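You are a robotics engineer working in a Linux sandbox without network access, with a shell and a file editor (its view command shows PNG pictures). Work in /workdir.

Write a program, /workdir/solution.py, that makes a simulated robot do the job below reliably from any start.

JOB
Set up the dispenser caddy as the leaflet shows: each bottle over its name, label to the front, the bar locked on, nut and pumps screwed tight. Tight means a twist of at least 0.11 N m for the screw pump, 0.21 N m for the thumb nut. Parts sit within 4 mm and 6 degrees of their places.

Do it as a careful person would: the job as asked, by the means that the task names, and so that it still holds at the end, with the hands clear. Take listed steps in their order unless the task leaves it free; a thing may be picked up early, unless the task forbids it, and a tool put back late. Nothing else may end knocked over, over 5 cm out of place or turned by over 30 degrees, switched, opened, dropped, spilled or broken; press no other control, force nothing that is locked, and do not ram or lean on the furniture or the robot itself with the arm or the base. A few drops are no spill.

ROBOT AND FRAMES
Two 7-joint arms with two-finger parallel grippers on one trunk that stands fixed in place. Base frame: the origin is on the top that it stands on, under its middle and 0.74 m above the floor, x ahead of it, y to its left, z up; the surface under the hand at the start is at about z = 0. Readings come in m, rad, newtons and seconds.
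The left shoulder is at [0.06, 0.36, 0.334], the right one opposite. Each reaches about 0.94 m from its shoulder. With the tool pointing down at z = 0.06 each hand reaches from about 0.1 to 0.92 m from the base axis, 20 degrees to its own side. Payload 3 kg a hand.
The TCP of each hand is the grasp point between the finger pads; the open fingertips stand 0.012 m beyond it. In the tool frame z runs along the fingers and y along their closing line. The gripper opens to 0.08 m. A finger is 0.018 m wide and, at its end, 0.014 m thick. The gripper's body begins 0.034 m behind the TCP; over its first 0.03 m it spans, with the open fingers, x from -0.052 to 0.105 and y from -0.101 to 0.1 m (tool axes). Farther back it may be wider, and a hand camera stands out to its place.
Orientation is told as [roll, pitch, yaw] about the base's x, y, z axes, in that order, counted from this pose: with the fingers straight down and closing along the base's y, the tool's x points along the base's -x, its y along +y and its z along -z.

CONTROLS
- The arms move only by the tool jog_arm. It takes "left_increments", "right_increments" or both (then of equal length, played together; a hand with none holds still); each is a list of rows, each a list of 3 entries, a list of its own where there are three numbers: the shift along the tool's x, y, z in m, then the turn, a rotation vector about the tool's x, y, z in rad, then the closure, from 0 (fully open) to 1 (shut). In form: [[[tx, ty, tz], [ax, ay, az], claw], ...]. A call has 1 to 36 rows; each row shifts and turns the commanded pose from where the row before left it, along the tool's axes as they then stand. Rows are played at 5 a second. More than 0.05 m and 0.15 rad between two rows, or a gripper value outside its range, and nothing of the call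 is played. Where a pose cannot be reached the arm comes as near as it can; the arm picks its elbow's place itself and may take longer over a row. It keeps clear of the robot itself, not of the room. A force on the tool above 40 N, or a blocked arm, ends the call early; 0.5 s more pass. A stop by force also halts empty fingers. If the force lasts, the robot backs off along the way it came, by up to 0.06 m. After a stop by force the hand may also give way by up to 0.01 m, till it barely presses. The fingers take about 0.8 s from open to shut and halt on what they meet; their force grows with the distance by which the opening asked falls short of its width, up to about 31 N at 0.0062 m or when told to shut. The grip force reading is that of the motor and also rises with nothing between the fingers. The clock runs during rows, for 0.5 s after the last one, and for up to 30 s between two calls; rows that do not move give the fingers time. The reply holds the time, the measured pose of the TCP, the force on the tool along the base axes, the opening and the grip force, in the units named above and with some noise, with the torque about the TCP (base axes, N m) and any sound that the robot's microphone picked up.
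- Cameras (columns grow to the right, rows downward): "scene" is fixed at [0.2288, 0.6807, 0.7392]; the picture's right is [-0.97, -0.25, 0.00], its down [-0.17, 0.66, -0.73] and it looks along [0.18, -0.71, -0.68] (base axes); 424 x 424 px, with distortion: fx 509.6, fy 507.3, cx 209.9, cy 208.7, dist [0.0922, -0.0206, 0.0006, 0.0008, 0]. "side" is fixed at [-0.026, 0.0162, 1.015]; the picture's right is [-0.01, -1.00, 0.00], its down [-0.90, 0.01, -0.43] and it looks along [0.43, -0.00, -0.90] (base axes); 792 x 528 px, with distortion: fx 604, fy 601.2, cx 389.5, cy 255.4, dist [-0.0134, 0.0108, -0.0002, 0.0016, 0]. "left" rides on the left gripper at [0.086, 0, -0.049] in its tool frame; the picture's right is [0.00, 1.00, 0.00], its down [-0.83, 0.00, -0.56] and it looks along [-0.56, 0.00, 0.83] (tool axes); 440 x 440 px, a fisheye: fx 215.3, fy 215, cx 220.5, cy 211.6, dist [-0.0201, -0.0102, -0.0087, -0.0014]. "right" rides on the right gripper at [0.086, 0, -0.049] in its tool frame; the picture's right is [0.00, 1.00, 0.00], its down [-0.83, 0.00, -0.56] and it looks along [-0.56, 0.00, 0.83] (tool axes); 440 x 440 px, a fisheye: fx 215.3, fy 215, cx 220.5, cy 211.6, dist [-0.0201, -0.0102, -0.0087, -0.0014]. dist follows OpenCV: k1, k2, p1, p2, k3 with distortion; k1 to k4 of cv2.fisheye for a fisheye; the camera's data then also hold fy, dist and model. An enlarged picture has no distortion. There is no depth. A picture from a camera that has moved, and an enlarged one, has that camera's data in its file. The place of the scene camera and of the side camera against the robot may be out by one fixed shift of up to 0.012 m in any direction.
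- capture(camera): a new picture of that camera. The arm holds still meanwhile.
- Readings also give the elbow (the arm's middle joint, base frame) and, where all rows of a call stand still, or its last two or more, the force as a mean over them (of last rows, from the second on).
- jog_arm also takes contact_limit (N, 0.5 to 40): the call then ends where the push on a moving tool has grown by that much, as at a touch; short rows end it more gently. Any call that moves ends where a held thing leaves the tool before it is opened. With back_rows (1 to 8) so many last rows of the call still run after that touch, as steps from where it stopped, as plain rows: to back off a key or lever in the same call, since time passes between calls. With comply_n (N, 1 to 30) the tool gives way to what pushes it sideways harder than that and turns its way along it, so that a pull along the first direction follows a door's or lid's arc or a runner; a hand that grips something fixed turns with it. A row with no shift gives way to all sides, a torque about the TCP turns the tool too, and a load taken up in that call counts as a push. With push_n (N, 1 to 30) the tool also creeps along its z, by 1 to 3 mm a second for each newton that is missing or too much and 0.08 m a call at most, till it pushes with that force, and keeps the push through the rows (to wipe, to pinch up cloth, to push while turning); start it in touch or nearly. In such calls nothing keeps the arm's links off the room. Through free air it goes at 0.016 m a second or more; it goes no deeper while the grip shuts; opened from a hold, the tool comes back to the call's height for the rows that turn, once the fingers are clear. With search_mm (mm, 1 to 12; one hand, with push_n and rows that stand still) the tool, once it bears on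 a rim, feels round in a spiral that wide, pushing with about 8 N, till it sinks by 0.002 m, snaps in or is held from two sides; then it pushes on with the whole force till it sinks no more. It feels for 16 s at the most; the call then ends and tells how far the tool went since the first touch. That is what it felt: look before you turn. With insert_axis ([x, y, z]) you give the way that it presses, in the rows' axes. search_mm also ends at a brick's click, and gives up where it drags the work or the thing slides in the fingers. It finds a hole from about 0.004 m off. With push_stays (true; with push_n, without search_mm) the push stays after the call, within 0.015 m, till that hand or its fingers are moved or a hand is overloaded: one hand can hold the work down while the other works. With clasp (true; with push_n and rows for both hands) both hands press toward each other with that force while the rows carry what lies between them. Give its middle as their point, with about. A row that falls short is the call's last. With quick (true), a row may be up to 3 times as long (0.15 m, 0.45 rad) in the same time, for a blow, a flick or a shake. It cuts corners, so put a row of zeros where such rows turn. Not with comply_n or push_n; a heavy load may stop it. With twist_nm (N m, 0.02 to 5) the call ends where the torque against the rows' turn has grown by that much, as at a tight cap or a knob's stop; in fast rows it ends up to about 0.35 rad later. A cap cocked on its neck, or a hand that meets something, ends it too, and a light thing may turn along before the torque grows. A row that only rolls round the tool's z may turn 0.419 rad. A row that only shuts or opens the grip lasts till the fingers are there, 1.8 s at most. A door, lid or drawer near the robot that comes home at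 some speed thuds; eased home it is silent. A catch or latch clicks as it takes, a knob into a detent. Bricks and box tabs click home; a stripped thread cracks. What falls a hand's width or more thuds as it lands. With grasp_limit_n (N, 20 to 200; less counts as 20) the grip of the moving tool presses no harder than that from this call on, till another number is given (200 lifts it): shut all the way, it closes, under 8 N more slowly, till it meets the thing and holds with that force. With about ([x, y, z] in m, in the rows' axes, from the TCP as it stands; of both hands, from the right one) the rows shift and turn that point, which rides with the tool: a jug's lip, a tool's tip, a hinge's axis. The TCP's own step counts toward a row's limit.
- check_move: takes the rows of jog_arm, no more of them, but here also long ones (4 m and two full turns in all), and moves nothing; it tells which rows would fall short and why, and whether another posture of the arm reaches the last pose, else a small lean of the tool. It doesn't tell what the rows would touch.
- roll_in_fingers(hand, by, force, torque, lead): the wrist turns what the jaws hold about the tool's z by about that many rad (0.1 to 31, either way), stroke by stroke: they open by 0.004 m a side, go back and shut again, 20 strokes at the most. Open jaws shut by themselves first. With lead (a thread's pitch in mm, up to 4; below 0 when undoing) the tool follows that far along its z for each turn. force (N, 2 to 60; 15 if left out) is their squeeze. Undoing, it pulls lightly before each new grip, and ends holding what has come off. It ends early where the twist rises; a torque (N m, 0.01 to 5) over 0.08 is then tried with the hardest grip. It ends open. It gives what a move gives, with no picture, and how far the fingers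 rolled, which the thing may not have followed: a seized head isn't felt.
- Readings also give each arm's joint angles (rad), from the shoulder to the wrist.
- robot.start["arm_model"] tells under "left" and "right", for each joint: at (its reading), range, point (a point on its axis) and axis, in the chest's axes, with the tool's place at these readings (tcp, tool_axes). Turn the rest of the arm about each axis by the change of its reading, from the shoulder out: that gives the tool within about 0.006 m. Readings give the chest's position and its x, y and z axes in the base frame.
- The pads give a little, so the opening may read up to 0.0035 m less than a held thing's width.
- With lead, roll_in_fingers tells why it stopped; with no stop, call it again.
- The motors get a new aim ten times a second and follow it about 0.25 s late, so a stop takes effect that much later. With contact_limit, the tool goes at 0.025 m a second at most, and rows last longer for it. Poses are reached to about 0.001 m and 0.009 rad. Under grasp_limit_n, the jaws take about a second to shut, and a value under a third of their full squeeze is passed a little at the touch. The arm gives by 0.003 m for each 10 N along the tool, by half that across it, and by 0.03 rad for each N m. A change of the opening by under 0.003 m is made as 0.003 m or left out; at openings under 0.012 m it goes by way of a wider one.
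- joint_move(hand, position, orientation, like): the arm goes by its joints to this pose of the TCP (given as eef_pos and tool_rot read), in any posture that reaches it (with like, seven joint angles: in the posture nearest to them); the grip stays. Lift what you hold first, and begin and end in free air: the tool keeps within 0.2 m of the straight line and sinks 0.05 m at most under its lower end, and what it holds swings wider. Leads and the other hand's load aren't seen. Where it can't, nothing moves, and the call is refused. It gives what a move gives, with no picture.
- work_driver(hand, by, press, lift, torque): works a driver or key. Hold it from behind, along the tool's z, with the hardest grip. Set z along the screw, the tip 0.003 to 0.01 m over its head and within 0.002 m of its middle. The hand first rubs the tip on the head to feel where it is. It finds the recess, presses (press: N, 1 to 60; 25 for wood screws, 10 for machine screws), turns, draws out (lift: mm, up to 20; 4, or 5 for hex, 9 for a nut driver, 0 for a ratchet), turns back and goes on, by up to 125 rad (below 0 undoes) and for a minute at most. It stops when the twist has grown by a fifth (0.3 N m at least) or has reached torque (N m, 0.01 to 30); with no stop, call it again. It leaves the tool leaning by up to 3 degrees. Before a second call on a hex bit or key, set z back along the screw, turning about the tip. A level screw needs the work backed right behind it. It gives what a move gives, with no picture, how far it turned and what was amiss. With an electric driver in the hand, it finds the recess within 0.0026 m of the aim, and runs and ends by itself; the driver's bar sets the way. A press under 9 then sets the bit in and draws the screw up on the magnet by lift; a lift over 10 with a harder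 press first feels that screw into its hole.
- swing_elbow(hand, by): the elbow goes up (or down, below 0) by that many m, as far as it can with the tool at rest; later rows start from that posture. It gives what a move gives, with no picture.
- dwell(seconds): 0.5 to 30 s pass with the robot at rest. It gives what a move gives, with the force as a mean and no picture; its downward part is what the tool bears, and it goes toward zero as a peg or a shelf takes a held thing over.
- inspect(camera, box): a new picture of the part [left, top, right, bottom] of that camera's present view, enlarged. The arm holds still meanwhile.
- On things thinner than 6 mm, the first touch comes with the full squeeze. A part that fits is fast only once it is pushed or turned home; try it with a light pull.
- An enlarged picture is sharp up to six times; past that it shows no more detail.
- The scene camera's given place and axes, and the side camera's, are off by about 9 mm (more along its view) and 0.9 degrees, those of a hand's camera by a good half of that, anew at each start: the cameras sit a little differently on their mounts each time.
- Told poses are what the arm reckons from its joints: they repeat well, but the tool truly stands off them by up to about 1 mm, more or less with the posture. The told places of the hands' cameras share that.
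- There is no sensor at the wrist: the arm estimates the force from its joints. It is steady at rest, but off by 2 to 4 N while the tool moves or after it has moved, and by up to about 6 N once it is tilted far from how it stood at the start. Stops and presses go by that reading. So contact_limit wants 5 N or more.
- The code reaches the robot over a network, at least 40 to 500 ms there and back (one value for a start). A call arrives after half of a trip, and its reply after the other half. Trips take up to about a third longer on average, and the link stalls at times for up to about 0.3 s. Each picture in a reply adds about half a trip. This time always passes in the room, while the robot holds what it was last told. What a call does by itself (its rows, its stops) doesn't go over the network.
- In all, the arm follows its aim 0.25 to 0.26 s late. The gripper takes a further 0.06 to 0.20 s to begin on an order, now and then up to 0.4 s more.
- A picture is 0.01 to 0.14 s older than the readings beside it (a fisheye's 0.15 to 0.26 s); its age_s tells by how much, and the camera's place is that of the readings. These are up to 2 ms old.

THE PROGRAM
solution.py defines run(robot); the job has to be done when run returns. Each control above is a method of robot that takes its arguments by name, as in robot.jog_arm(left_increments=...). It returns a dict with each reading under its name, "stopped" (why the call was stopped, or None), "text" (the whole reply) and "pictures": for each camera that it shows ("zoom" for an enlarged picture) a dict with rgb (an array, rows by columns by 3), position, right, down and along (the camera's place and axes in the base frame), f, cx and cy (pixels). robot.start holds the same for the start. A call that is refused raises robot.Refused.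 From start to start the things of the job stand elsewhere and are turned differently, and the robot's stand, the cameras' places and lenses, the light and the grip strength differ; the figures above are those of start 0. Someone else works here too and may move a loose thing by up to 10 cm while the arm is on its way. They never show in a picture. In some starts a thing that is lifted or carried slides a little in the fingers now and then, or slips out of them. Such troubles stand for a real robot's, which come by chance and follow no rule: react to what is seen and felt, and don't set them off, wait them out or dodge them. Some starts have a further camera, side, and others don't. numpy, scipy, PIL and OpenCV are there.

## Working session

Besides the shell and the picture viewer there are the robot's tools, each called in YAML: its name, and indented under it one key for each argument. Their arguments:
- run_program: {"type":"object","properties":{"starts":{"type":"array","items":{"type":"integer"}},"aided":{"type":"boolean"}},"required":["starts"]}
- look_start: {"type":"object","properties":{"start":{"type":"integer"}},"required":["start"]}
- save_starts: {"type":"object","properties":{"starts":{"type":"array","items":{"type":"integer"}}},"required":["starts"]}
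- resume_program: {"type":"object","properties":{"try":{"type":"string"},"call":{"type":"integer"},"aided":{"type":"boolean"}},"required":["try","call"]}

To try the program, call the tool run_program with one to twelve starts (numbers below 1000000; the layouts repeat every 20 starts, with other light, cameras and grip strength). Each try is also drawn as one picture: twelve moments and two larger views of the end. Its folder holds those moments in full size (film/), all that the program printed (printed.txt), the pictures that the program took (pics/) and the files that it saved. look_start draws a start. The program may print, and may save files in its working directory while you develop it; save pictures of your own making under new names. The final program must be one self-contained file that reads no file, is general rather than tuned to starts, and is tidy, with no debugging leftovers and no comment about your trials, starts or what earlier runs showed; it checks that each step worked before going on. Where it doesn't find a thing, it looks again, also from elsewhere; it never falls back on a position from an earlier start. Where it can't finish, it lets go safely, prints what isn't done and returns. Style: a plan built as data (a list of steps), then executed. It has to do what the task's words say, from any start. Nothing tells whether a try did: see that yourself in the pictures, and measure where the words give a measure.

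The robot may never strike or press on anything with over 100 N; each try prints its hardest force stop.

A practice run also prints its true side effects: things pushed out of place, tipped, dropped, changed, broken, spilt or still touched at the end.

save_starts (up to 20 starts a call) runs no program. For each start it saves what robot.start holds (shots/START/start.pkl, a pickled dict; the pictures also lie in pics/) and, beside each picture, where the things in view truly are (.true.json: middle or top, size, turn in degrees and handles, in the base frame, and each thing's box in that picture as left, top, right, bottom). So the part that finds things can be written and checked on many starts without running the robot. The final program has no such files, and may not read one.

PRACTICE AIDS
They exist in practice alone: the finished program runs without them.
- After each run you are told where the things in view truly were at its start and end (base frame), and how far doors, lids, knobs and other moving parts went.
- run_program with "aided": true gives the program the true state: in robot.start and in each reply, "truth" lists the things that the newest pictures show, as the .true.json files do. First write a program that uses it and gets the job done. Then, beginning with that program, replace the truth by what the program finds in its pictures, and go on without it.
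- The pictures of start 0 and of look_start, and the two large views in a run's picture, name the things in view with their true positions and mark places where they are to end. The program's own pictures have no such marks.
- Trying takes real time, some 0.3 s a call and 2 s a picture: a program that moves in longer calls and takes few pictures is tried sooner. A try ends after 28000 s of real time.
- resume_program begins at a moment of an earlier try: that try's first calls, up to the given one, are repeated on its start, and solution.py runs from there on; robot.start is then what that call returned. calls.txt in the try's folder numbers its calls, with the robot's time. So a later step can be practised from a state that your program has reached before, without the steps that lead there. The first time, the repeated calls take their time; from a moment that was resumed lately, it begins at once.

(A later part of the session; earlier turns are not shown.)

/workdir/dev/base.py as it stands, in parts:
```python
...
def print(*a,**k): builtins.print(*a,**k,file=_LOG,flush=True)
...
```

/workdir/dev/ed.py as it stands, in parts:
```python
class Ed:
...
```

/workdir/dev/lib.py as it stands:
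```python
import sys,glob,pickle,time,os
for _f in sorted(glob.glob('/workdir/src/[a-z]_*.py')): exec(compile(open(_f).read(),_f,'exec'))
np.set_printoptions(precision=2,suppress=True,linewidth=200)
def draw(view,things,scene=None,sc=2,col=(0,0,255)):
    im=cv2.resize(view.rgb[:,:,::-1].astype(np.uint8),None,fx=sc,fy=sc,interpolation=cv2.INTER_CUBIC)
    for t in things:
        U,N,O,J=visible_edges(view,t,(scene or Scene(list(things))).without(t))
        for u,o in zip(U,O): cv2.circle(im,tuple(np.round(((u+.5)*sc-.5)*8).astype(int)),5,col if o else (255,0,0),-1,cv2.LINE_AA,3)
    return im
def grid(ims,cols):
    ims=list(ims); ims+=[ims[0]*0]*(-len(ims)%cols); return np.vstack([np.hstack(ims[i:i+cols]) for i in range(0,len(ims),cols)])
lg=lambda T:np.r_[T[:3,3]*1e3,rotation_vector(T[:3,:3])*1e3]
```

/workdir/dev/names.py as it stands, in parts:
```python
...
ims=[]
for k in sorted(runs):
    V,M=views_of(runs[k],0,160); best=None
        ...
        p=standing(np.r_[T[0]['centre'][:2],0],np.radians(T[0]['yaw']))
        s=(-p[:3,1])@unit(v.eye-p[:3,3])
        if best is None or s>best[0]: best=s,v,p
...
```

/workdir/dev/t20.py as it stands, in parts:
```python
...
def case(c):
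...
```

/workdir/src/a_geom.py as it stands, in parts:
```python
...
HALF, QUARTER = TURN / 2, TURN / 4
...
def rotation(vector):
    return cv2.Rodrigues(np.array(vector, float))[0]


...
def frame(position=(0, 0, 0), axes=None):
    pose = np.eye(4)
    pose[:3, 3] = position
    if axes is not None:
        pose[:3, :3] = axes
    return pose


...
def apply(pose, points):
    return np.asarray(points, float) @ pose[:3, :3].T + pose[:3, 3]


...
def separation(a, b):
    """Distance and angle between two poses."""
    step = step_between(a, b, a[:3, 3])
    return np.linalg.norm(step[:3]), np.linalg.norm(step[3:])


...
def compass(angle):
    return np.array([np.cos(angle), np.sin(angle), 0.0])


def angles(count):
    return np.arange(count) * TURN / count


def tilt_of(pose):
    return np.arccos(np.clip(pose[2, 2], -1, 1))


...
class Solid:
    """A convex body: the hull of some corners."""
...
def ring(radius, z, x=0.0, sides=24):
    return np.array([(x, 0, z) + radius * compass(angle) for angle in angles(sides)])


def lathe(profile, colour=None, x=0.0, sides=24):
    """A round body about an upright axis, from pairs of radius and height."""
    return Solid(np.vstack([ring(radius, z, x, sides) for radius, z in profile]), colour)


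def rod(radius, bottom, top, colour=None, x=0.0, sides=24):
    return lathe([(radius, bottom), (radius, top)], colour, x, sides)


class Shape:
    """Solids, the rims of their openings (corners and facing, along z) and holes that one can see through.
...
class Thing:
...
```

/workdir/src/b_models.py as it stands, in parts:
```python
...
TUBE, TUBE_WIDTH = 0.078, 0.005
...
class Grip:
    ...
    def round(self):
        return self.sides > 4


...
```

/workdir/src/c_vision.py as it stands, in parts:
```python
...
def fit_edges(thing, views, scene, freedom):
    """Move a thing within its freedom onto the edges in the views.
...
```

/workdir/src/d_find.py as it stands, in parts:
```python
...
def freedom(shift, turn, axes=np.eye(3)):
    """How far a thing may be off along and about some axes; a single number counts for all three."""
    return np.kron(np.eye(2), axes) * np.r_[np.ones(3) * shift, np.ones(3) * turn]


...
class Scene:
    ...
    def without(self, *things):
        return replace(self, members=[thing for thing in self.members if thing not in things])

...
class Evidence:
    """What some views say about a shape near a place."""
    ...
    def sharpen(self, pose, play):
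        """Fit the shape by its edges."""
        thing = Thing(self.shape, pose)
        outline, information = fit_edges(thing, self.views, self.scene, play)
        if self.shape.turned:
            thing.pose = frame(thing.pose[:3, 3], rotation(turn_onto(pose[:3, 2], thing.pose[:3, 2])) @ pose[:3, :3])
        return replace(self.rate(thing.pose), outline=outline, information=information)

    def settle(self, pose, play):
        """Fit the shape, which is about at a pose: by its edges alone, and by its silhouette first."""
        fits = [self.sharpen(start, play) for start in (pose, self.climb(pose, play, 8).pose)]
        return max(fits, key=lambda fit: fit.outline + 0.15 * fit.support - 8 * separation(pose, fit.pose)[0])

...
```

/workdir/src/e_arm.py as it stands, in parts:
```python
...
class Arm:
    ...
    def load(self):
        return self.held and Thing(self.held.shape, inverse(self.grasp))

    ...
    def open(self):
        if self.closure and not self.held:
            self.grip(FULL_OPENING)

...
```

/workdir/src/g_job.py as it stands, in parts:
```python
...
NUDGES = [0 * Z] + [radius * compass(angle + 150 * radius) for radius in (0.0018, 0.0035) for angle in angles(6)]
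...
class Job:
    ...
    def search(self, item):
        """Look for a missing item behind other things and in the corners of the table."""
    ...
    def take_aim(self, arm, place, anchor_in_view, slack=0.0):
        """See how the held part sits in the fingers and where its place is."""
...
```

View /workdir/dev/v/names.png

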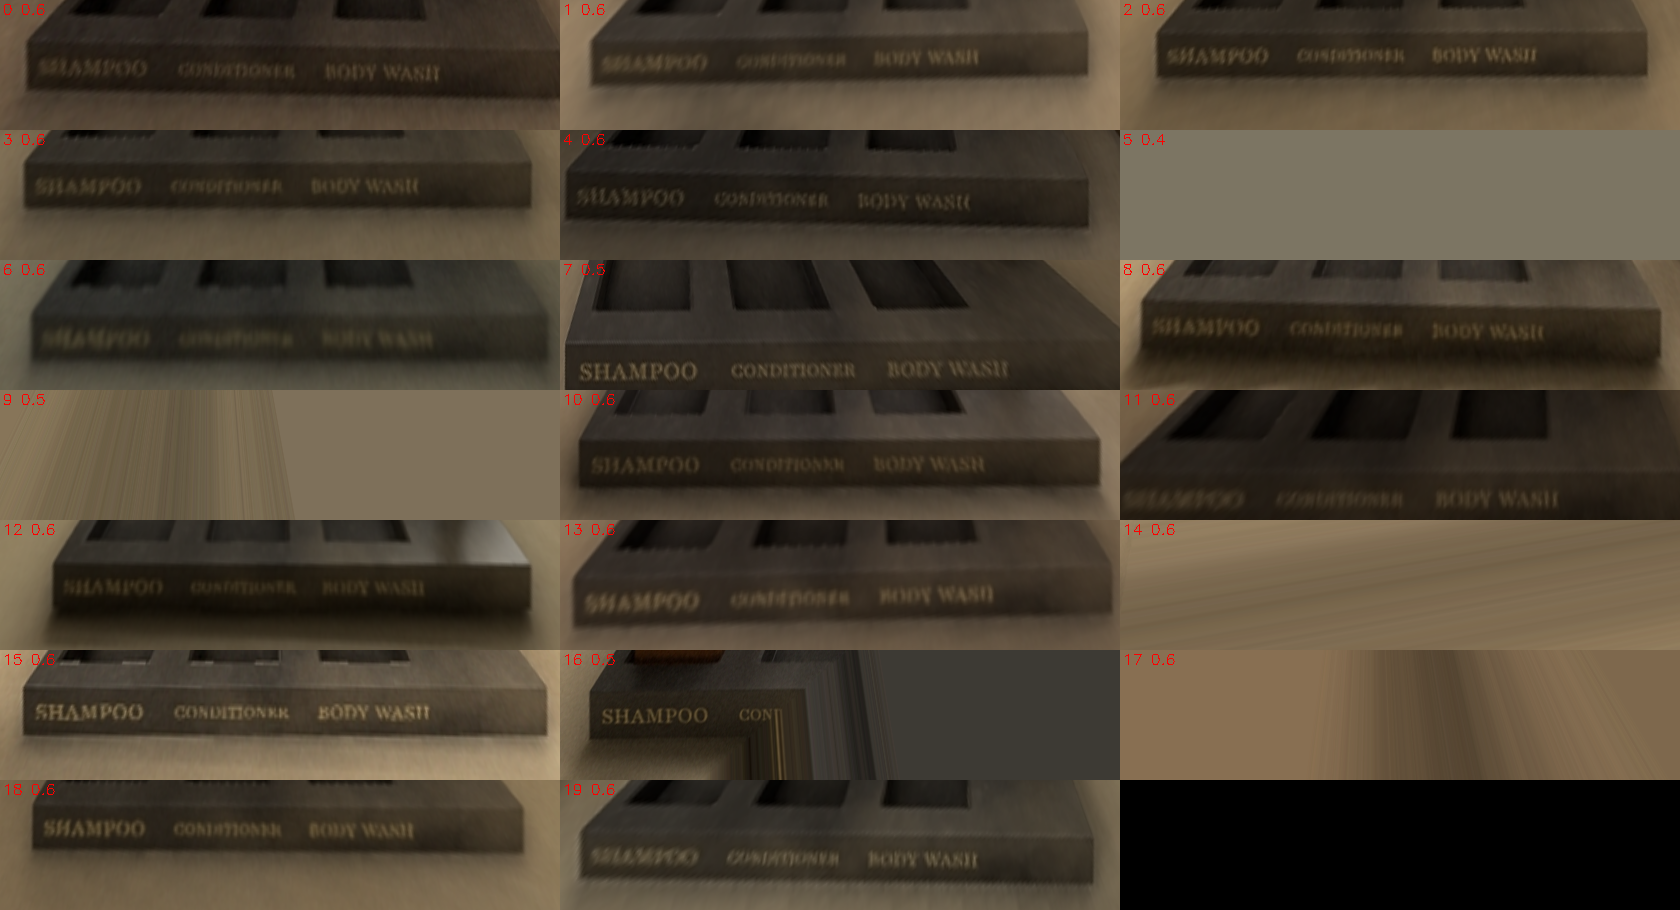

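```bash
cd /workdir/dev && sed -i 's/^for k in sorted(runs):/for k in (5,9,14,16,17):/; s/s=(-p\[:3,1\])@unit(v.eye-p\[:3,3\])/s=(-p[:3,1])@unit(v.eye-p[:3,3])-(not v.detail.shows(v.detail.project(apply(p,[(-.12,-.034,.01),(.08,-.034,.01)]))).all())/' names.py && OMP_NUM_THREADS=1 python3 names.py
```

```text
[0, 1, 2, 3, 4, 5, 6, 7, 8, 9, 10, 11, 12, 13, 14, 15, 16, 17, 18, 19]
```

View /workdir/dev/v/names.png

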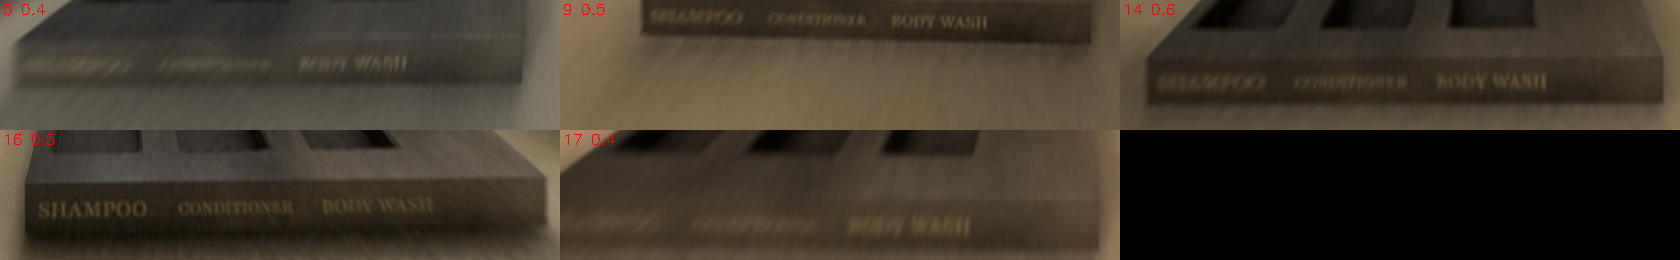

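```bash
cd /workdir; cd dev && time OMP_NUM_THREADS=1 python3 t20.py
```

```text
036_start20:932   0.87 T 1 prior t 0.1 e[ 0.4  0.4 -1.6] fit t 0.1 e[ 0.4  0.7 -1.6] step [-0.2 -0.6 -0.4] [-1.3  0.1  0.7] tip [-0.1  0.5 -0. ]
036_start20:1199  -0.71 T 0 prior t 0.1 e[-1.1 -1.4 -0.8] fit t 0.1 e[-0.3 -1.5 -0. ] step [-0.8  0.6 -0.2] [-0.2 -0.1 -0.1] tip [ 0.9 -0.2  0.7]
036_start25:1141  -0.71 T 0 prior t 0.2 e[-0.9 -3.2  0.3] fit t 1.7 e[-1.7  0.7  0.5] step [-1.9  0.4  2.2] [ 1.4 -1.9  1.4] tip [-1.4  6.   0.1]
036_start26:1377  -0.86 T 0 prior t 0.3 e[ 0.1 -0.4 -1.9] fit t 0.2 e[-0.1 -0.3 -0.4] step [-1.4  0.1 -0.7] [-0.1 -0.2 -0.1] tip [-0.3  0.3  1.6]
036_start31:1192  -0.7 T 1 prior t 0.4 e[ 0.2  1.6 -0.2] fit t 0.4 e[-0.2  1.7  0.3] step [-0.3  0.4 -0.3] [ 0.5 -0.   0.5] tip [-0.4  0.   0.4]
036_start36:1289  -0.71 T 0 prior t 0.1 e[-0.   0.3 -2.2] fit t 0.3 e[-1.   1.7 -0.5] step [-0.5 -1.3 -1.8] [ 0.3 -0.2  0.1] tip [-1.2  1.4  1.6]
044_start22:1234  0.87 T 0 prior t 0.1 e[-0.3 -0.4 -0.6] fit t 0.1 e[-0.4  0.1 -0.7] step [0.  0.2 0.2] [-1.3 -0.   0.7] tip [ 0.1  0.4 -0.1]
044_start23:1107  0.87 T 0 prior t 0.2 e[-1.2 -0.2 -1.2] fit t 0.1 e[ 0.3  0.5 -0.4] step [ 1.  -1.5  0.2] [-0.3  0.3  0.1] tip [1.8 0.5 0.8]
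044_start45:1131  -0.86 T 1 prior t 0.1 e[-0.4 -3.  -0.2] fit t 1.6 e[-0.9  3.3  2.3] step [-6.2 -0.7  4.8] [-0.1  1.5 -0. ] tip [-0.3  4.7  2.7]
044_start54:1055  -0.86 T 6 prior t 0.1 e[-4.2  2.6  4.2] fit t 6.9 e[-4.   2.2  1.7] step [-0.8  1.1  4. ] [4.7 7.  2.8] tip [ 6.9 -4.5 -1.6]
044_start55:1065  -0.71 T 0 prior t 0.1 e[-0.3  0.7  0.2] fit t 0.1 e[-0.8  0.7  0.4] step [-0.2  0.5 -0. ] [-0.  -0.1 -0.1] tip [-0.5  0.1  0.2]
046_start46:103   -0.87 T 1 prior t 0.4 e[ 0.7 -0.5 -0.5] fit t 4.6 e[-2.3  5.2  2.5] step [-2.7  0.7  1.1] [ 4.8 -5.   2.7] tip [-5.5  9.4  2.8]
046_start46:290   -0.87 T 1 prior t 0.4 e[-1.4  3.9 -0.5] fit t 3.6 e[-2.4  3.2  1.8] step [-0.4  0.5 -2.4] [-2.6 -3.2 -1.5] tip [-3.   2.4  2.2]
real	0m5.845s
user	0m5.138s
sys	0m0.130s
```

```bash
cd /workdir/dev && cat > pre1.py <<'E'
R,TIP,H0=map(float,os.environ['P'].split())
def pump_shape():
    head = lathe([(0.0085, 0.029), (0.0091, 0.030), (0.0091, 0.0395), (0.0082, 0.041)], 'brass')
    spout = [apply(frame((0, -y, z), rotation((QUARTER + slant) * X)), ring(0.003, 0, sides=12))
             for y, z, slant in ((0.008, 0.0357, 0), (0.0247, 0.0357, 0), (0.0271, 0.0349, 0.63), (0.0291, 0.031, 1.26))]
    tube=lathe([(0.001,-TUBE+TIP),(0.002,-TUBE+TIP+.001),(.0025,-TUBE+TIP+.0025),(.0025,0)],'white',sides=12)
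    return Shape([rod(R, H0, 0.0187, 'brass'), rod(0.004, 0.0187, 0.029, 'brass', sides=12), head,
                  Solid(np.vstack(spout[:2]), 'brass'), Solid(np.vstack(spout[1:]), 'brass'),tube], spacing=0.003)
E
for p in ".0146 0 0" ".014 0 0" ".0143 0 0" ".014 .001 0"; do echo "== $p"; P="$p" PRE="$(cat pre1.py)" OMP_NUM_THREADS=1 python3 t20.py | awk '{print}' | sed 's/prior.*fit//; s/step.*tip/tip/' | cut -c1-90; done
```

```text
== .0146 0 0
036_start20:932   0.87 T 1  t 0.1 e[ 0.4  0.7 -1.6] tip [-0.1  0.5 -0. ]
036_start20:1199  -0.71 T 0  t 0.1 e[-0.3 -1.4 -0. ] tip [ 0.9 -0.1  0.7]
036_start25:1141  -0.71 T 0  t 1.2 e[-1.6 -0.2  0.3] tip [-1.2  4.7 -0.1]
036_start26:1377  -0.86 T 0  t 0.2 e[ 0.2 -0.9 -0.7] tip [ 0.1 -0.3  1.2]
036_start31:1192  -0.7 T 1  t 0.3 e[-0.1  1.7  0.3] tip [-0.3 -0.   0.4]
036_start36:1289  -0.71 T 0  t 2.6 e[-3.7 -2.5  0.4] tip [-3.8 -3.2  2.5]
044_start22:1234  0.87 T 0  t 0.1 e[-0.4  0.1 -0.7] tip [ 0.1  0.4 -0.1]
044_start23:1107  0.87 T 0  t 0.1 e[ 0.3  0.5 -0.4] tip [1.8 0.5 0.8]
044_start45:1131  -0.86 T 1  t 1.1 e[-1.3  5.8  2.5] tip [-1.2  9.9  2.6]
044_start54:1055  -0.86 T 6  t 6.4 e[-4.5  2.6  1.7] tip [ 6.1 -4.  -1.8]
044_start55:1065  -0.71 T 0  t 0.1 e[-0.6  0.1  0.1] tip [-0.2 -0.5 -0.1]
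046_start46:103   -0.87 T 1  t 0.3 e[ 0.8 -0.2  0.4] tip [0.2 0.5 0.9]
046_start46:290   -0.87 T 1  t 3.3 e[-2.3  3.1  1.8] tip [-2.7  2.   2.2]
== .014 0 0
036_start20:932   0.87 T 1  t 0.2 e[-0.5  0.9  0.4] tip [-1.5  0.7  2. ]
036_start20:1199  -0.71 T 0  t 0.1 e[ 0.  -1.4 -0. ] tip [ 0.8 -0.   0.8]
036_start25:1141  -0.71 T 0  t 1.4 e[-1.4 -0.2  0.4] tip [-1.2  4.6 -0.1]
036_start26:1377  -0.86 T 0  t 0.2 e[ 0.  -1.  -0.7] tip [ 0.1 -0.4  1.2]
036_start31:1192  -0.7 T 1  t 0.3 e[-0.5  1.8  0.3] tip [-0.3 -0.1  0.5]
036_start36:1289  -0.71 T 0  t 2.4 e[-4.2 -2.9  0.5] tip [-3.2 -2.6  2.5]
044_start22:1234  0.87 T 0  t 0.1 e[-0.5  0.  -0.6] tip [0.3 0.4 0. ]
044_start23:1107  0.87 T 0  t 0.6 e[-0.2  0.9  3.1] tip [0.5 1.  4.3]
044_start45:1131  -0.86 T 1  t 1.9 e[-0.3  2.4  1.5] tip [-0.   3.3  1.9]
044_start54:1055  -0.86 T 6  t 3.8 e[-4.9  2.5  1. ] tip [ 3.5 -2.4 -2.9]
044_start55:1065  -0.71 T 0  t 0.1 e[-0.9  0.1  0.2] tip [-0.2 -0.5 -0. ]
046_start46:103   -0.87 T 1  t 0.3 e[ 0.5 -0.3  0.4] tip [0.2 0.4 0.8]
046_start46:290   -0.87 T 1  t 2.5 e[-2.3  2.7  1.9] tip [-1.9  1.   2.3]
== .0143 0 0
036_start20:932   0.87 T 1  t 0.4 e[-0.5  1.1  0.6] tip [-1.5  1.   2.2]
036_start20:1199  -0.71 T 0  t 0.1 e[-0.2 -1.4 -0. ] tip [ 0.9 -0.1  0.7]
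036_start25:1141  -0.71 T 0  t 1.5 e[-1.5 -0.2  0.3] tip [-1.2  4.7 -0.1]
036_start26:1377  -0.86 T 0  t 0.2 e[ 0.1 -0.9 -0.7] tip [ 0.1 -0.3  1.2]
036_start31:1192  -0.7 T 1  t 0.3 e[-0.3  1.7  0.2] tip [-0.4 -0.1  0.4]
036_start36:1289  -0.71 T 0  t 2.8 e[-4.9 -3.4  0.6] tip [-3.5 -3.4  2.6]
044_start22:1234  0.87 T 0  t 0.1 e[-0.4 -0.  -0.7] tip [ 0.2  0.3 -0.1]
044_start23:1107  0.87 T 0  t 1.4 e[-0.5  1.4 -0.6] tip [-0.5  2.1  0.8]
044_start45:1131  -0.86 T 1  t 2.3 e[-0.4  2.   1.7] tip [0.1 2.8 2.2]
044_start54:1055  -0.86 T 6  t 4.8 e[-5.2  2.8  1.3] tip [ 4.  -2.9 -2.4]
044_start55:1065  -0.71 T 0  t 0.1 e[-0.7  0.1  0.1] tip [-0.2 -0.5 -0.1]
046_start46:103   -0.87 T 1  t 0.3 e[ 0.6 -0.3  0.4] tip [0.2 0.4 0.9]
046_start46:290   -0.87 T 1  t 2.7 e[-2.1  2.7  1.8] tip [-2.1  1.2  2.2]
== .014 .001 0
036_start20:932   0.87 T 1  t 1.3 e[-1.4  1.2  1.6] tip [-3.4  1.2  2.8]
036_start20:1199  -0.71 T 0  t 0.2 e[-0.3 -0.9  0.3] tip [0.5 0.5 0.6]
036_start25:1141  -0.71 T 0  t 1.1 e[-1.3 -0.9  0.7] tip [-1.   3.6 -0.3]
036_start26:1377  -0.86 T 0  t 0.3 e[ 0.3 -1.4 -0.6] tip [ 0.5 -0.9  0.8]
036_start31:1192  -0.7 T 1  t 0.3 e[-0.4  1.9  0.8] tip [-0.3 -0.   0.5]
036_start36:1289  -0.71 T 0  t 0.3 e[-0.7  1.5  0.1] tip [-1.2  1.3  1.8]
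044_start22:1234  0.87 T 0  t 0.1 e[-0.4  0.1 -0.1] tip [0.4 0.4 0. ]
044_start23:1107  0.87 T 0  t 1.8 e[-0.8  1.7  0.3] tip [-1.3  2.6  1.1]
044_start45:1131  -0.86 T 1  t 1.7 e[-0.2 -0.   0.7] tip [-0.3  4.4  0.2]
044_start54:1055  -0.86 T 6  t 8.0 e[-3.3  1.7  2. ] tip [ 9.  -5.5 -1.6]
044_start55:1065  -0.71 T 0  t 0.1 e[-1.   0.3  0.7] tip [-0.3 -0.3  0. ]
046_start46:103   -0.87 T 1  t 0.4 e[ 0.8 -0.7  0.5] tip [ 0.5 -0.1  0.5]
046_start46:290   -0.87 T 1  t 2.3 e[-2.2  2.7  2.5] tip [-1.7  0.7  2.4]
```

```bash
cd /workdir/dev && cat > pre2.py <<'E'
def follow(self, pose, plays):
    fits=[self.sharpen(pose, plays[0])]+[self.settle(pose,p) for p in plays[1:]]
    print('     ',' | '.join(f'o{f.outline:.2f} m{f.match:.2f} d{separation(pose,f.pose)[0]*1e3:.1f} tip{np.linalg.norm(apply(f.pose,-TUBE*Z)-apply(pose,-TUBE*Z))*1e3:.1f} t{np.degrees(tilt_of(f.pose)):.1f}' for f in fits))
    return old(self,pose,plays)
old=Evidence.follow; Evidence.follow=follow
E
for p in ".0146 0 0" ; do echo "== $p"; P="$p" PRE="$(cat pre1.py pre2.py)" OMP_NUM_THREADS=1 python3 t20.py | sed 's/prior.*fit//; s/step.*tip/tip/' | cut -c1-130; done;  P=".0146 0 0" PRE="$(cat pre1.py)" OMP_NUM_THREADS=1 python3 t20.py 45:1131 36:1289 >/dev/null
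```

```text
== .0146 0 0
      o0.52 m0.90 d0.6 tip0.5 t0.1 | o0.58 m0.86 d2.5 tip3.2 t0.8 | o0.58 m0.87 d2.1 tip2.0 t0.2
036_start20:932   0.87 T 1  t 0.1 e[ 0.4  0.7 -1.6] tip [-0.1  0.5 -0. ]
      o0.81 m0.71 d1.0 tip1.1 t0.1 | o0.81 m0.71 d1.1 tip1.3 t0.1 | o0.81 m0.71 d1.2 tip1.3 t0.1
036_start20:1199  -0.71 T 0  t 0.1 e[-0.3 -1.4 -0. ] tip [ 0.9 -0.1  0.7]
      o0.68 m0.59 d0.6 tip0.7 t0.3 | o0.81 m0.63 d2.9 tip4.8 t1.2 | o0.82 m0.63 d4.3 tip4.5 t0.1
036_start25:1141  -0.71 T 0  t 1.2 e[-1.6 -0.2  0.3] tip [-1.2  4.7 -0.1]
      o0.78 m0.49 d1.3 tip1.3 t0.2 | o0.80 m0.51 d2.3 tip4.7 t1.9 | o0.81 m0.51 d3.1 tip6.5 t2.7
036_start26:1377  -0.86 T 0  t 0.2 e[ 0.2 -0.9 -0.7] tip [ 0.1 -0.3  1.2]
      o0.81 m0.71 d0.6 tip0.5 t0.3 | o0.82 m0.70 d0.9 tip2.2 t1.2 | o0.85 m0.76 d2.8 tip5.8 t2.5
036_start31:1192  -0.7 T 1  t 0.3 e[-0.1  1.7  0.3] tip [-0.3 -0.   0.4]
      o0.74 m0.73 d2.4 tip2.4 t0.3 | o0.77 m0.74 d2.6 tip2.5 t1.1 | o0.80 m0.78 d3.1 tip5.6 t2.6
036_start36:1289  -0.71 T 0  t 2.6 e[-3.7 -2.5  0.4] tip [-3.8 -3.2  2.5]
      o0.58 m0.91 d0.4 tip0.4 t0.1 | o0.59 m0.92 d0.6 tip0.6 t0.2 | o0.62 m0.92 d0.6 tip1.0 t0.5
044_start22:1234  0.87 T 0  t 0.1 e[-0.4  0.1 -0.7] tip [ 0.1  0.4 -0.1]
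      o0.50 m0.92 d0.6 tip0.5 t0.3 | o0.63 m0.90 d1.8 tip2.0 t0.1 | o0.67 m0.89 d1.8 tip2.4 t1.6
044_start23:1107  0.87 T 0  t 0.1 e[ 0.3  0.5 -0.4] tip [1.8 0.5 0.8]
      o0.59 m0.56 d0.6 tip0.5 t0.1 | o0.65 m0.57 d3.1 tip2.8 t0.4 | o0.76 m0.61 d8.8 tip10.3 t1.1
044_start45:1131  -0.86 T 1  t 1.1 e[-1.3  5.8  2.5] tip [-1.2  9.9  2.6]
      o0.47 m0.50 d0.5 tip0.5 t0.1 | o0.61 m0.51 d3.5 tip2.8 t1.9 | o0.70 m0.48 d2.7 tip7.5 t6.4
044_start54:1055  -0.86 T 6  t 6.4 e[-4.5  2.6  1.7] tip [ 6.1 -4.  -1.8]
      o0.85 m0.54 d0.7 tip0.6 t0.1 | o0.85 m0.54 d1.1 tip0.6 t0.6 | o0.85 m0.54 d1.1 tip0.6 t0.5
044_start55:1065  -0.71 T 0  t 0.1 e[-0.6  0.1  0.1] tip [-0.2 -0.5 -0.1]
      o0.70 m0.53 d1.0 tip1.1 t0.3 | o0.70 m0.54 d1.3 tip1.3 t0.7 | o0.74 m0.56 d4.2 tip9.8 t4.0
046_start46:103   -0.87 T 1  t 0.3 e[ 0.8 -0.2  0.4] tip [0.2 0.5 0.9]
      o0.53 m0.55 d1.1 tip1.1 t0.5 | o0.75 m0.57 d2.4 tip4.0 t3.3 | o0.75 m0.57 d2.4 tip5.3 t4.0
046_start46:290   -0.87 T 1  t 3.3 e[-2.3  3.1  1.8] tip [-2.7  2.   2.2]
```

View /workdir/dev/v/a.png

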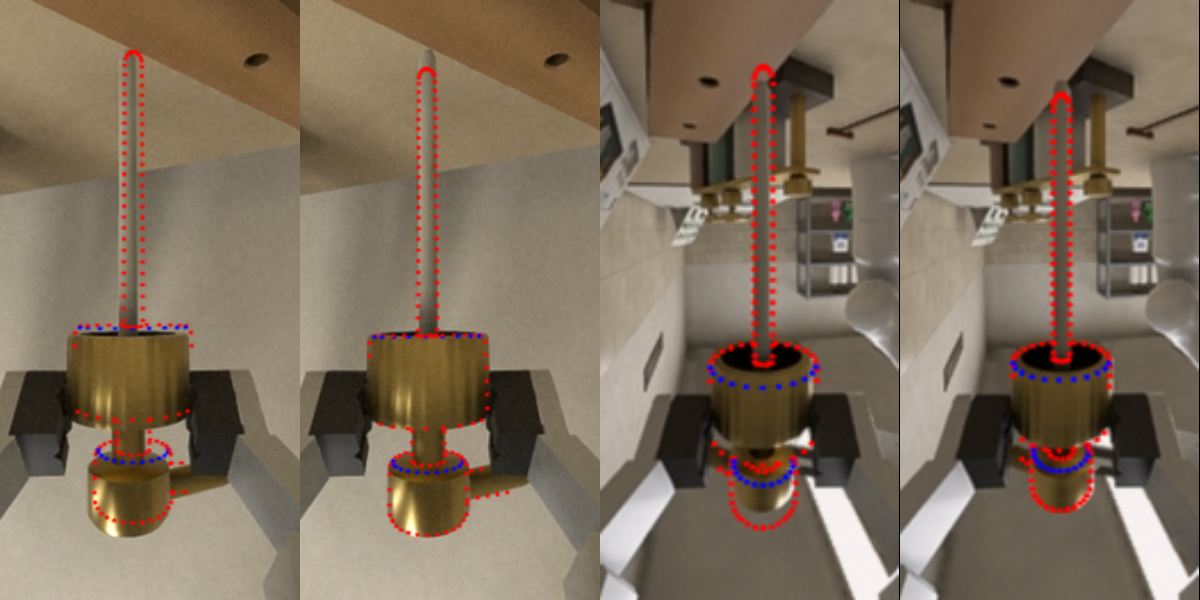

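```bash
cd /workdir/dev && cat > t21.py <<'E'
"""coordinate search on the pump's dimensions over held views"""
from t20 import *
import t6
P0=dict(cr=.0146,cr2=.0146,ct=.0187,sr=.004,hr=.0091,hb=.029,ht=.041,hc=.0012,tr=.0025,tip=.0012,tl=.004)
def shape(cr,cr2,ct,sr,hr,hb,ht,hc,tr,tip,tl):
    head = lathe([(hr-.0006, hb), (hr, hb+.001), (hr, ht-hc*1.3), (hr-hc, ht)], 'brass')
    spout = [apply(frame((0, -y, z), rotation((QUARTER + slant) * X)), ring(0.003, 0, sides=12))
             for y, z, slant in ((0.008, 0.0357, 0), (0.0247, 0.0357, 0), (0.0271, 0.0349, 0.63), (0.0291, 0.031, 1.26))]
    tube=lathe([(tip,-TUBE),(tr,-TUBE+tl),(tr,0)],'white',sides=12)
    return Shape([lathe([(cr,0),(cr2,ct)],'brass'), rod(sr, ct, hb, 'brass', sides=12), head,
                  Solid(np.vstack(spout[:2]), 'brass'), Solid(np.vstack(spout[1:]), 'brass'),tube], spacing=0.003)
C=[]
for c in pickle.load(open('/workdir/dev/held.pkl','rb')):
    j,arm,part,v=case(c); p0=part.pose; j.take_aim(arm,j.holes[0],False); C.append((part.pose,v,j.scene.without(part),c,p0))
def score(P,verbose=False):
    s=shape(**P); o=[]
    for pose,v,sc,c,p0 in C:
        t=Thing(s,pose); 
        for _ in range(2): out,info=fit_edges(t,[v],sc,freedom(.002,.04))
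        o.append(out)
        if verbose: print(c['tag'],round(out,2),'T',c['T']['tilt'],round(np.degrees(tilt_of(t.pose)),1),((apply(t.pose,(s.low+s.high)/2)-c['T']['centre'])*1e3).round(1))
    return np.mean(o)
P=dict(P0); best=score(P,True); print(best,flush=True)
for rnd,d in enumerate((.0006,.0004,.0003)):
    for k in P:
        if k in('tl','tip'): continue
        for sg in (1,-1):
            imp=False
            while True:
                Q=dict(P); Q[k]+=sg*d; s=score(Q)
                if s>best+.002 and Q[k]>0: P,best,imp=Q,s,True
                else: break
            if imp: break
    print(best,{k:round(v*1e3,1) for k,v in P.items()},flush=True)
score(P,True)
E
time OMP_NUM_THREADS=1 python3 t21.py
```

```text
036_start20:932 0.59 T 1 0.8 [-0.6  0.2 -0.1]
036_start20:1199 0.82 T 0 0.3 [-0.3 -1.5 -0. ]
036_start25:1141 0.85 T 0 0.9 [-1.6  0.4  0.4]
036_start26:1377 0.8 T 0 1.3 [-0.7  0.7  0.1]
036_start31:1192 0.83 T 1 1.1 [-0.3  0.9  0.5]
036_start36:1289 0.78 T 0 1.5 [-0.8  2.  -0.5]
044_start22:1234 0.63 T 0 1.2 [-0.3  0.2  1. ]
044_start23:1107 0.67 T 0 1.0 [-0.1 -0.1 -0.2]
044_start45:1131 0.77 T 1 2.2 [-0.6  1.8  1.7]
044_start54:1055 0.78 T 6 6.6 [-2.8  2.   0.8]
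044_start55:1065 0.85 T 0 0.6 [-0.4 -0.3 -0.1]
046_start46:103 0.75 T 1 4.5 [-2.2  4.9  2.3]
046_start46:290 0.75 T 1 3.5 [-2.3  3.1  1.8]
0.7590184604040837
0.7663393163481717 {'cr': 14.6, 'cr2': 14.6, 'ct': 18.1, 'sr': 4.0, 'hr': 9.1, 'hb': 29.0, 'ht': 41.0, 'hc': 1.2, 'tr': 2.5, 'tip': 1.2, 'tl': 4.0}
0.7761741104684265 {'cr': 14.6, 'cr2': 14.6, 'ct': 18.1, 'sr': 4.0, 'hr': 9.5, 'hb': 29.4, 'ht': 41.0, 'hc': 1.2, 'tr': 2.5, 'tip': 1.2, 'tl': 4.0}
0.7814132431765717 {'cr': 14.6, 'cr2': 14.6, 'ct': 18.1, 'sr': 4.0, 'hr': 9.5, 'hb': 29.4, 'ht': 41.0, 'hc': 1.2, 'tr': 2.2, 'tip': 1.2, 'tl': 4.0}
036_start20:932 0.68 T 1 0.5 [-0.5  0.9 -0.3]
036_start20:1199 0.83 T 0 1.0 [-0.1 -1.8  0.4]
036_start25:1141 0.85 T 0 0.5 [-1.5  0.9  0.7]
036_start26:1377 0.84 T 0 1.1 [ 0.2 -0.6 -0.1]
036_start31:1192 0.89 T 1 1.3 [-0.2  1.   0.5]
036_start36:1289 0.79 T 0 1.1 [-0.4  2.7 -0.2]
044_start22:1234 0.67 T 0 1.1 [-0.8  0.9  0.1]
044_start23:1107 0.68 T 0 0.6 [-0.1  0.8  0.6]
044_start45:1131 0.78 T 1 3.2 [-0.6  2.7  1.7]
044_start54:1055 0.8 T 6 8.4 [-1.5  1.3  0.7]
044_start55:1065 0.86 T 0 1.0 [-0.8  0.4  0.4]
046_start46:103 0.72 T 1 3.2 [-1.7  4.   2. ]
046_start46:290 0.77 T 1 1.6 [-1.8  2.3  1.9]
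real	1m16.186s
user	1m12.987s
sys	0m0.221s
```

```bash
cd /workdir/runs && python3 - <<'E'
import glob,re,collections
D=collections.defaultdict(list)
for f in sorted(glob.glob('036*/log.txt')+glob.glob('04[456]*/log.txt')):
    n=0
    for l in open(f):
        if 'PICK' in l: n=0
        if 'CONTACT' in l: n+=1
        m=re.search(r'SET (.*) (True|False) z (\S+) on (.*)',l)
        if m:
            k=(m[1].split()[-1],m[4][:8]); D[k].append(str(n)+('' if m[2]=='True' else 'F')); n=0
for k,v in D.items(): print(k,' '.join(v))
E
```

```text
('bottle', 'caddy') 1 0 1 1 3 1 0 0 1 1 4 4 0 0 1 1 4 1 1 1 1 1 1 1 1 1 1 1 0 1 1 1 1 1 1 1 3 1 1 1 3 1 1 1 1 1 1 1
('bar', 'caddy') 1 1 1 1 1 1 1 1 0 3 0 1 1 1 1 1 1
('nut', 'caddy') 1 1 4 3 1 1 2 13F 13F 13F 13F 13F 13F 13F 1 4 4 1 1 1 4 4 4 4
('pump', 'caddy') 1 1 1 1 1 1 1 1 1 1 0 1 1 1 1 0 1 1 1 1 0 1 1 1 1 1 1 0 1 1 1 1 1 1 1 1 1 1 1 1 1 1 1 1F 1
('pump', 'pump sta') 1 1 1 1 1 1 1 1 1 1 1 13F 10
('pump', "('table'") 0F 0 0 1 0F 0 0F 0F 0 0 0 1F 0F 0F 0 0 0
('bottle', "('table'") 1 1 1 1
('bar', "('table'") 1 1 1
```

```bash
cd /workdir/runs && for r in 044_start54 044_start55 044_start29; do awk '/PICK nut/{p=1} p{print} /SET nut/{if(p) exit}' $r/log.txt | cut -c1-190; echo; done
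```

```text
[ 325   536  681] PICK nut left spot[ 0.   0.6 16.9] z[-0.   -0.26 -0.97] x[ 0.    0.97 -0.26] out [ 0.  0. 30.]
[ 333   552  686]  refit nut s0.9 m0.90 o0.62 d [0.2 0.7 0. ] [0. 0. 0.] [ 261.6 -145.6    0. ] y-15 t0.0 err[ 0.6  0.4 -0.5] dy75 T0
[ 346   569  706]  refit nut s0.5 m0.76 o0.58 d [ 0.1 -0.3  0.5] [ 0.  0. -0.] [392.  -72.2 151.4] y33 t0.1 err[ 0.   0.9 -0.1] dy75 T0
[ 346   569  706]  refit caddy s0.6 m0.79 o0.79 d [ 1.  -0.3  0. ] [ 0.   0.  -0.2] [387.   39.7  -0. ] y-87 t0.0 err[ 2.  -0.3  1. ] dy-0 T0
[ 350   573  713]  refit nut s0.6 m0.78 o0.54 d [ 0.1 -0.  -0. ] [ 0. -0. -0.] [392.8 -72.5 127.4] y33 t0.1 err[0.8 0.5 0.9] dy75 T0
[ 350   573  713]  refit caddy s0.7 m0.80 o0.75 d [ 0.1 -0.1  0. ] [ 0.   0.  -0.1] [387.1  39.5  -0. ] y-87 t0.0 err[ 2.1 -0.5  1. ] dy-0 T0
[ 354   578  722]    > jog_arm l [0.3912, -0.0715, 0.1342] [-2.1, -0.1, 1.1] stopped in row 12 (left hand): CONTACT
[ 358   583  726]  refit nut s0.6 m0.77 o0.55 d [ 0.1 -0.1 -0. ] [ 0. -0.  0.] [392.7 -72.5 127.2] y33 t0.2 err[0.6 0.5 0.7] dy75 T0
[ 358   583  726]  refit caddy s0.7 m0.79 o0.75 d [ 0.1 -0.   0. ] [0. 0. 0.] [387.2  39.5  -0. ] y-87 t0.0 err[ 2.2 -0.5  1. ] dy-0 T0
[ 360   585  733]    > jog_arm l [0.3928, -0.0709, 0.1353] [-0.9, -0.3, 1.2] stopped in row 13 (left hand): CONTACT
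[ 364   591  737]  refit nut s0.6 m0.77 o0.57 d [ 0.2 -0.2  0.3] [ 0.  0. -0.] [394.3 -71.7 126.9] y33 t0.1 err[0.3 0.3 0.4] dy75 T0
[ 364   591  737]  refit caddy s0.7 m0.80 o0.77 d [ 0.3 -0.1  0. ] [0.  0.  0.1] [387.4  39.5  -0. ] y-87 t0.0 err[ 2.4 -0.5  1. ] dy-0 T0
[ 368   595  747]    > jog_arm l [0.3913, -0.0703, 0.1341] [-2.5, 1.3, 2.0] stopped in row 13 (left hand): CONTACT
[ 372   600  752]  refit nut s0.6 m0.77 o0.54 d [ 0.1 -0.2  0.2] [ 0.  0. -0.] [393.4 -70.7 127.4] y33 t0.3 err[0.4 0.3 0.9] dy75 T0
[ 372   600  752]  refit caddy s0.7 m0.80 o0.77 d [ 0.3 -0.3  0. ] [0. 0. 0.] [387.4  39.2  -0. ] y-87 t0.0 err[ 2.4 -0.8  1. ] dy-0 T0
[ 374   602  761]    > jog_arm l [0.39, -0.0707, 0.1289] [0.2, 0.1, 1.5] stopped in row 18 (left hand): CONTACT
[ 374   606  761] SET nut True z 1.4 on caddy

[ 333   495  644] PICK nut left spot[ 0.6  0.3 16.9] z[-0.22 -0.13 -0.97] x[ 0.84  0.48 -0.26] out [ 0.  0. 30.]
[ 341   512  650]  refit nut s0.9 m0.89 o0.58 d [-0.9 -0.2  0. ] [0. 0. 0.] [ 298.5 -220.1    0. ] y105 t0.0 err[ 0.5 -0.1 -0.5] dy-47 T0
[ 351   525  664]  refit nut s0.3 m0.81 o0.59 d [ 0.2 -0.   0.3] [ 0.  0. -0.] [379.2 -61.  151.4] y91 t0.2 err[ 0.2 -0.  -0.1] dy-47 T1
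[ 351   525  665]  refit caddy s0.6 m0.78 o0.74 d [-0. -1.  0.] [ 0.   0.  -0.1] [376.5  50.1   0. ] y-89 t0.0 err[0.5 0.1 1. ] dy0 T0
[ 355   529  671]  refit nut s0.4 m0.80 o0.60 d [0.1 0.  0. ] [ 0. -0.  0.] [378.5 -61.6 126.8] y91 t0.4 err[0.4 0.4 0.3] dy-47 T0
[ 355   529  672]  refit caddy s0.7 m0.79 o0.73 d [-0.1  0.4  0. ] [0.  0.  0.2] [376.4  50.5   0. ] y-89 t0.0 err[0.4 0.5 1. ] dy0 T0
[ 359   534  680]    > jog_arm l [0.3778, -0.0614, 0.1323] [-1.2, -1.6, -0.1] stopped in row 14 (left hand): CONTACT
[ 363   539  684]  refit nut s0.4 m0.81 o0.60 d [-0.  -0.1  0.2] [0. 0. 0.] [378.9 -61.9 127.4] y91 t0.3 err[ 0.9  0.  -0.1] dy-47 T0
[ 363   539  684]  refit caddy s0.7 m0.78 o0.72 d [-0.2 -0.1  0. ] [ 0.   0.  -0.3] [376.2  50.4   0. ] y-89 t0.0 err[0.2 0.4 1. ] dy0 T0
[ 367   543  692]    > jog_arm l [0.3801, -0.0607, 0.1345] [-0.9, -1.8, 1.2] stopped in row 13 (left hand): CONTACT
[ 371   548  695]  refit nut s0.4 m0.80 o0.62 d [ 0. -0. -0.] [ 0.  0. -0.] [380.5 -60.9 127.3] y91 t0.3 err[ 0.6  0.1 -0.2] dy-47 T1
[ 371   548  696]  refit caddy s0.7 m0.80 o0.72 d [-0.1 -0.1  0. ] [ 0.   0.  -0.1] [376.3  50.4   0. ] y-89 t0.0 err[0.3 0.4 1. ] dy0 T0
[ 375   552  704]    > jog_arm l [0.3783, -0.0599, 0.1335] [-0.4, -3.2, 0.2] stopped in row 15 (left hand): CONTACT
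[ 379   558  708]  refit nut s0.4 m0.80 o0.61 d [-0.2 -0.2  0.1] [ 0.  0. -0.] [379.  -59.4 127.2] y91 t0.2 err[ 1.1 -0.3 -0.3] dy-47 T1
[ 379   558  709]  refit caddy s0.7 m0.79 o0.71 d [ 0.3 -0.7  0. ] [ 0.   0.  -0.1] [376.7  49.8   0. ] y-89 t0.0 err[ 0.7 -0.2  1. ] dy0 T0
[ 383   562  718]    > jog_arm l [0.3769, -0.061, 0.1281] [-2.0, -2.7, 1.9] stopped in row 19 (left hand): CONTACT
[ 383   566  718] SET nut True z 0.9 on caddy

[ 343   494  641] PICK nut left spot[ 0.3  0.6 16.9] z[-0.13 -0.22 -0.97] x[ 0.48  0.84 -0.26] out [ 0.  0. 30.]
[ 352   505  647]  refit nut s0.9 m0.91 o0.63 d [0.5 0.9 0. ] [0. 0. 0.] [ 162.3 -228.1    0. ] y2 t0.0 err[ 1.3  0.9 -0.5] dy114 T0
[ 363   519  660]  refit nut s0.3 m0.72 o0.53 d [ 0.  -0.3  0.3] [ 0. -0. -0.] [ 316.7 -122.5  151.6] y2 t0.0 err[0.7 0.5 0.1] dy113 T0
[ 363   519  661]  refit caddy s0.7 m0.79 o0.78 d [0.3 0.9 0. ] [0.  0.  0.2] [370.1 -22.9  -0. ] y-118 t0.0 err[ 0.1 -0.9  1. ] dy-0 T0
[ 367   523  665]  refit nut s0.4 m0.72 o0.56 d [-0.2 -0.9  0.2] [ 0.2 -0.1  0. ] [ 316.8 -122.4  127.2] y2 t0.2 err[0.8 0.6 0.7] dy113 T0
[ 367   523  666]  refit caddy s0.7 m0.76 o0.70 d [0.4 0.8 0. ] [0. 0. 0.] [370.6 -22.1  -0. ] y-118 t0.0 err[ 0.6 -0.1  1. ] dy-0 T0
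[ 371   527  674]    > jog_arm l [0.3183, -0.1186, 0.1289] [1.7, 1.3, 0.3] stopped in row 15 (left hand): CONTACT
[ 371   531  674] SET nut True z 1.3 on caddy
```

```bash
cd /workdir/dev && cat ed.py; cat > e1.py <<'E'
from ed import Ed
b=Ed('b')
b("""    head = lathe([(0.0085, 0.029), (0.0091, 0.030), (0.0091, 0.0395), (0.0082, 0.041)], 'brass')""",
"""    head = lathe([(0.0088, 0.0293), (0.0094, 0.0303), (0.0094, 0.0394), (0.0083, 0.041)], 'brass')
    tube = lathe([(0.0012, -TUBE), (TUBE_WIDTH / 2, 0.004 - TUBE), (TUBE_WIDTH / 2, 0)], 'white', sides=12)""")
b("""    return Shape([rod(0.0146, 0, 0.0187, 'brass'), rod(0.004, 0.0187, 0.029, 'brass', sides=12), head,
                  Solid(np.vstack(spout[:2]), 'brass'), Solid(np.vstack(spout[1:]), 'brass'),
                  rod(TUBE_WIDTH / 2, -TUBE, 0, 'white', sides=12)], spacing=0.003)""",
"""    return Shape([rod(0.0146, 0, 0.0183, 'brass'), rod(0.004, 0.0183, 0.0293, 'brass', sides=12), head,
                  Solid(np.vstack(spout[:2]), 'brass'), Solid(np.vstack(spout[1:]), 'brass'), tube], spacing=0.003)""")
b("TUBE, TUBE_WIDTH = 0.078, 0.005","TUBE, TUBE_WIDTH = 0.078, 0.0048")
f=Ed('f')
f("""    aimed: bool = True ""","""    mesh: float = 0.0018        # how far apart the tries are where the part does not go in at once
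    aimed: bool = True """)
g=Ed('g')
g("""NUDGES = [0 * Z] + [radius * compass(angle + 150 * radius) for radius in (0.0018, 0.0035) for angle in angles(6)]""",
"""NUDGES = np.array([radius * compass(angle) for radius, count in ((0, 1), (1, 6), (1.9, 10))
                   for angle in angles(count)[np.argsort(np.arange(count) % (count / 2), kind='stable')]])""")
g("for nudge in NUDGES if place.anchor else NUDGES[:1]:","for nudge in place.mesh * NUDGES[:None if place.anchor else 1]:")
g("(TUBE + 0.025, TUBE + 0.008), 0.04)","(TUBE + 0.025, TUBE + 0.008), 0.04, 0.003)")
E
PYTHONPATH=. python3 e1.py; grep -n "Place(" ../src/*.py | cut -c1-170; OMP_NUM_THREADS=1 python3 t20.py | sed 's/prior.*fit//; s/step.*tip/tip/' | cut -c1-130
```

```text
class Ed:
    def __init__(s,name): s.p='/workdir/'+(name if '/' in name else __import__('glob').glob(f'/workdir/src/{name}_*.py')[0][9:]); s.s=open(s.p).read()
    def __call__(s,a,b):
        assert a in s.s,'NOT FOUND: '+a; s.s=s.s.replace(a,b); s.save()
    def between(s,a,b,new):
        i=s.s.index(a); k=s.s.index(b,i) if b else len(s.s); s.s=s.s[:i]+new+s.s[k:]; s.save()
    def save(s): open(s.p,'w').write(s.s)
../src/f_plan.py:209:        yield Place(shifted(pose, max(-lowest(part.shape, pose), 0.018) * Z), slack=0.02, aimed=False)
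../src/g_job.py:26:            self.bottles[name].goals = [Place(frame((x, 0, POCKET_FLOOR)), self.caddy, (0.13, 0.026))]
../src/g_job.py:27:        self.bar.goals = [Place(frame((BAR_MIDDLE, 0, POST_TOP)), self.caddy, (0.05, 0.032), aside=0.06)]
../src/g_job.py:28:        self.nut.goals = [Place(standing((POST, 0, NUT_LOOSE), yaw), self.caddy, (0.04, 0.016), 0.0025,
../src/g_job.py:30:        self.necks = {name: Place(standing((x, 0, COLLAR_LOOSE), 0.04), self.caddy, (TUBE + 0.03, 0.018), 0.0025,
../src/g_job.py:32:        self.holes = [Place(standing((x, 0, STAND_TOP), yaw), self.stand, (TUBE + 0.025, TUBE + 0.008), 0.04, 0.003)
../src/g_job.py:207:        upright = [Place(spot) for spot in spots]
../src/g_job.py:212:            upright += [Place(self.rest.pose @ standing(REST_TOP * Z, yaw)) for yaw in angles(2)]
../src/g_job.py:217:        flat = [Place(spot @ shifted(pose, lift * Z), slack=0.012, aimed=False, cost=400 * lift)
036_start20:932   0.87 T 1  t 0.6 e[-0.7  0.8 -0. ] tip [-1.7  1.   1.6]
036_start20:1199  -0.71 T 0  t 0.1 e[-0.3 -1.5  0.1] tip [ 0.8 -0.1  0.8]
036_start25:1141  -0.71 T 0  t 0.3 e[-2.1  1.3  0.6] tip [-1.   4.2  0.2]
036_start26:1377  -0.86 T 0  t 0.2 e[ 0.2 -0.6 -0.6] tip [ 0.1 -0.1  1.3]
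036_start31:1192  -0.7 T 1  t 0.3 e[-0.2  1.6  0.2] tip [-0.4 -0.2  0.4]
036_start36:1289  -0.71 T 0  t 0.3 e[-0.9  1.6 -0.3] tip [-1.1  1.4  1.9]
044_start22:1234  0.87 T 0  t 0.8 e[-0.5  1.   0.1] tip [-0.8  1.8  0.7]
044_start23:1107  0.87 T 0  t 0.4 e[-0.1  0.4 -0.6] tip [1.  0.6 0.6]
044_start45:1131  -0.86 T 1  t 0.6 e[-1.2  5.4  2.6] tip [-0.9  8.9  2.8]
044_start54:1055  -0.86 T 6  t 8.2 e[-3.4  2.4  1.6] tip [ 8.9 -5.6 -1.4]
044_start55:1065  -0.71 T 0  t 0.1 e[-0.5  0.1  0.1] tip [-0.2 -0.5 -0.1]
046_start46:103   -0.87 T 1  t 0.3 e[0.8 0.  0.4] tip [0.2 0.7 0.9]
046_start46:290   -0.87 T 1  t 2.1 e[-2.1  2.8  2. ] tip [-1.7  0.6  2.4]
```

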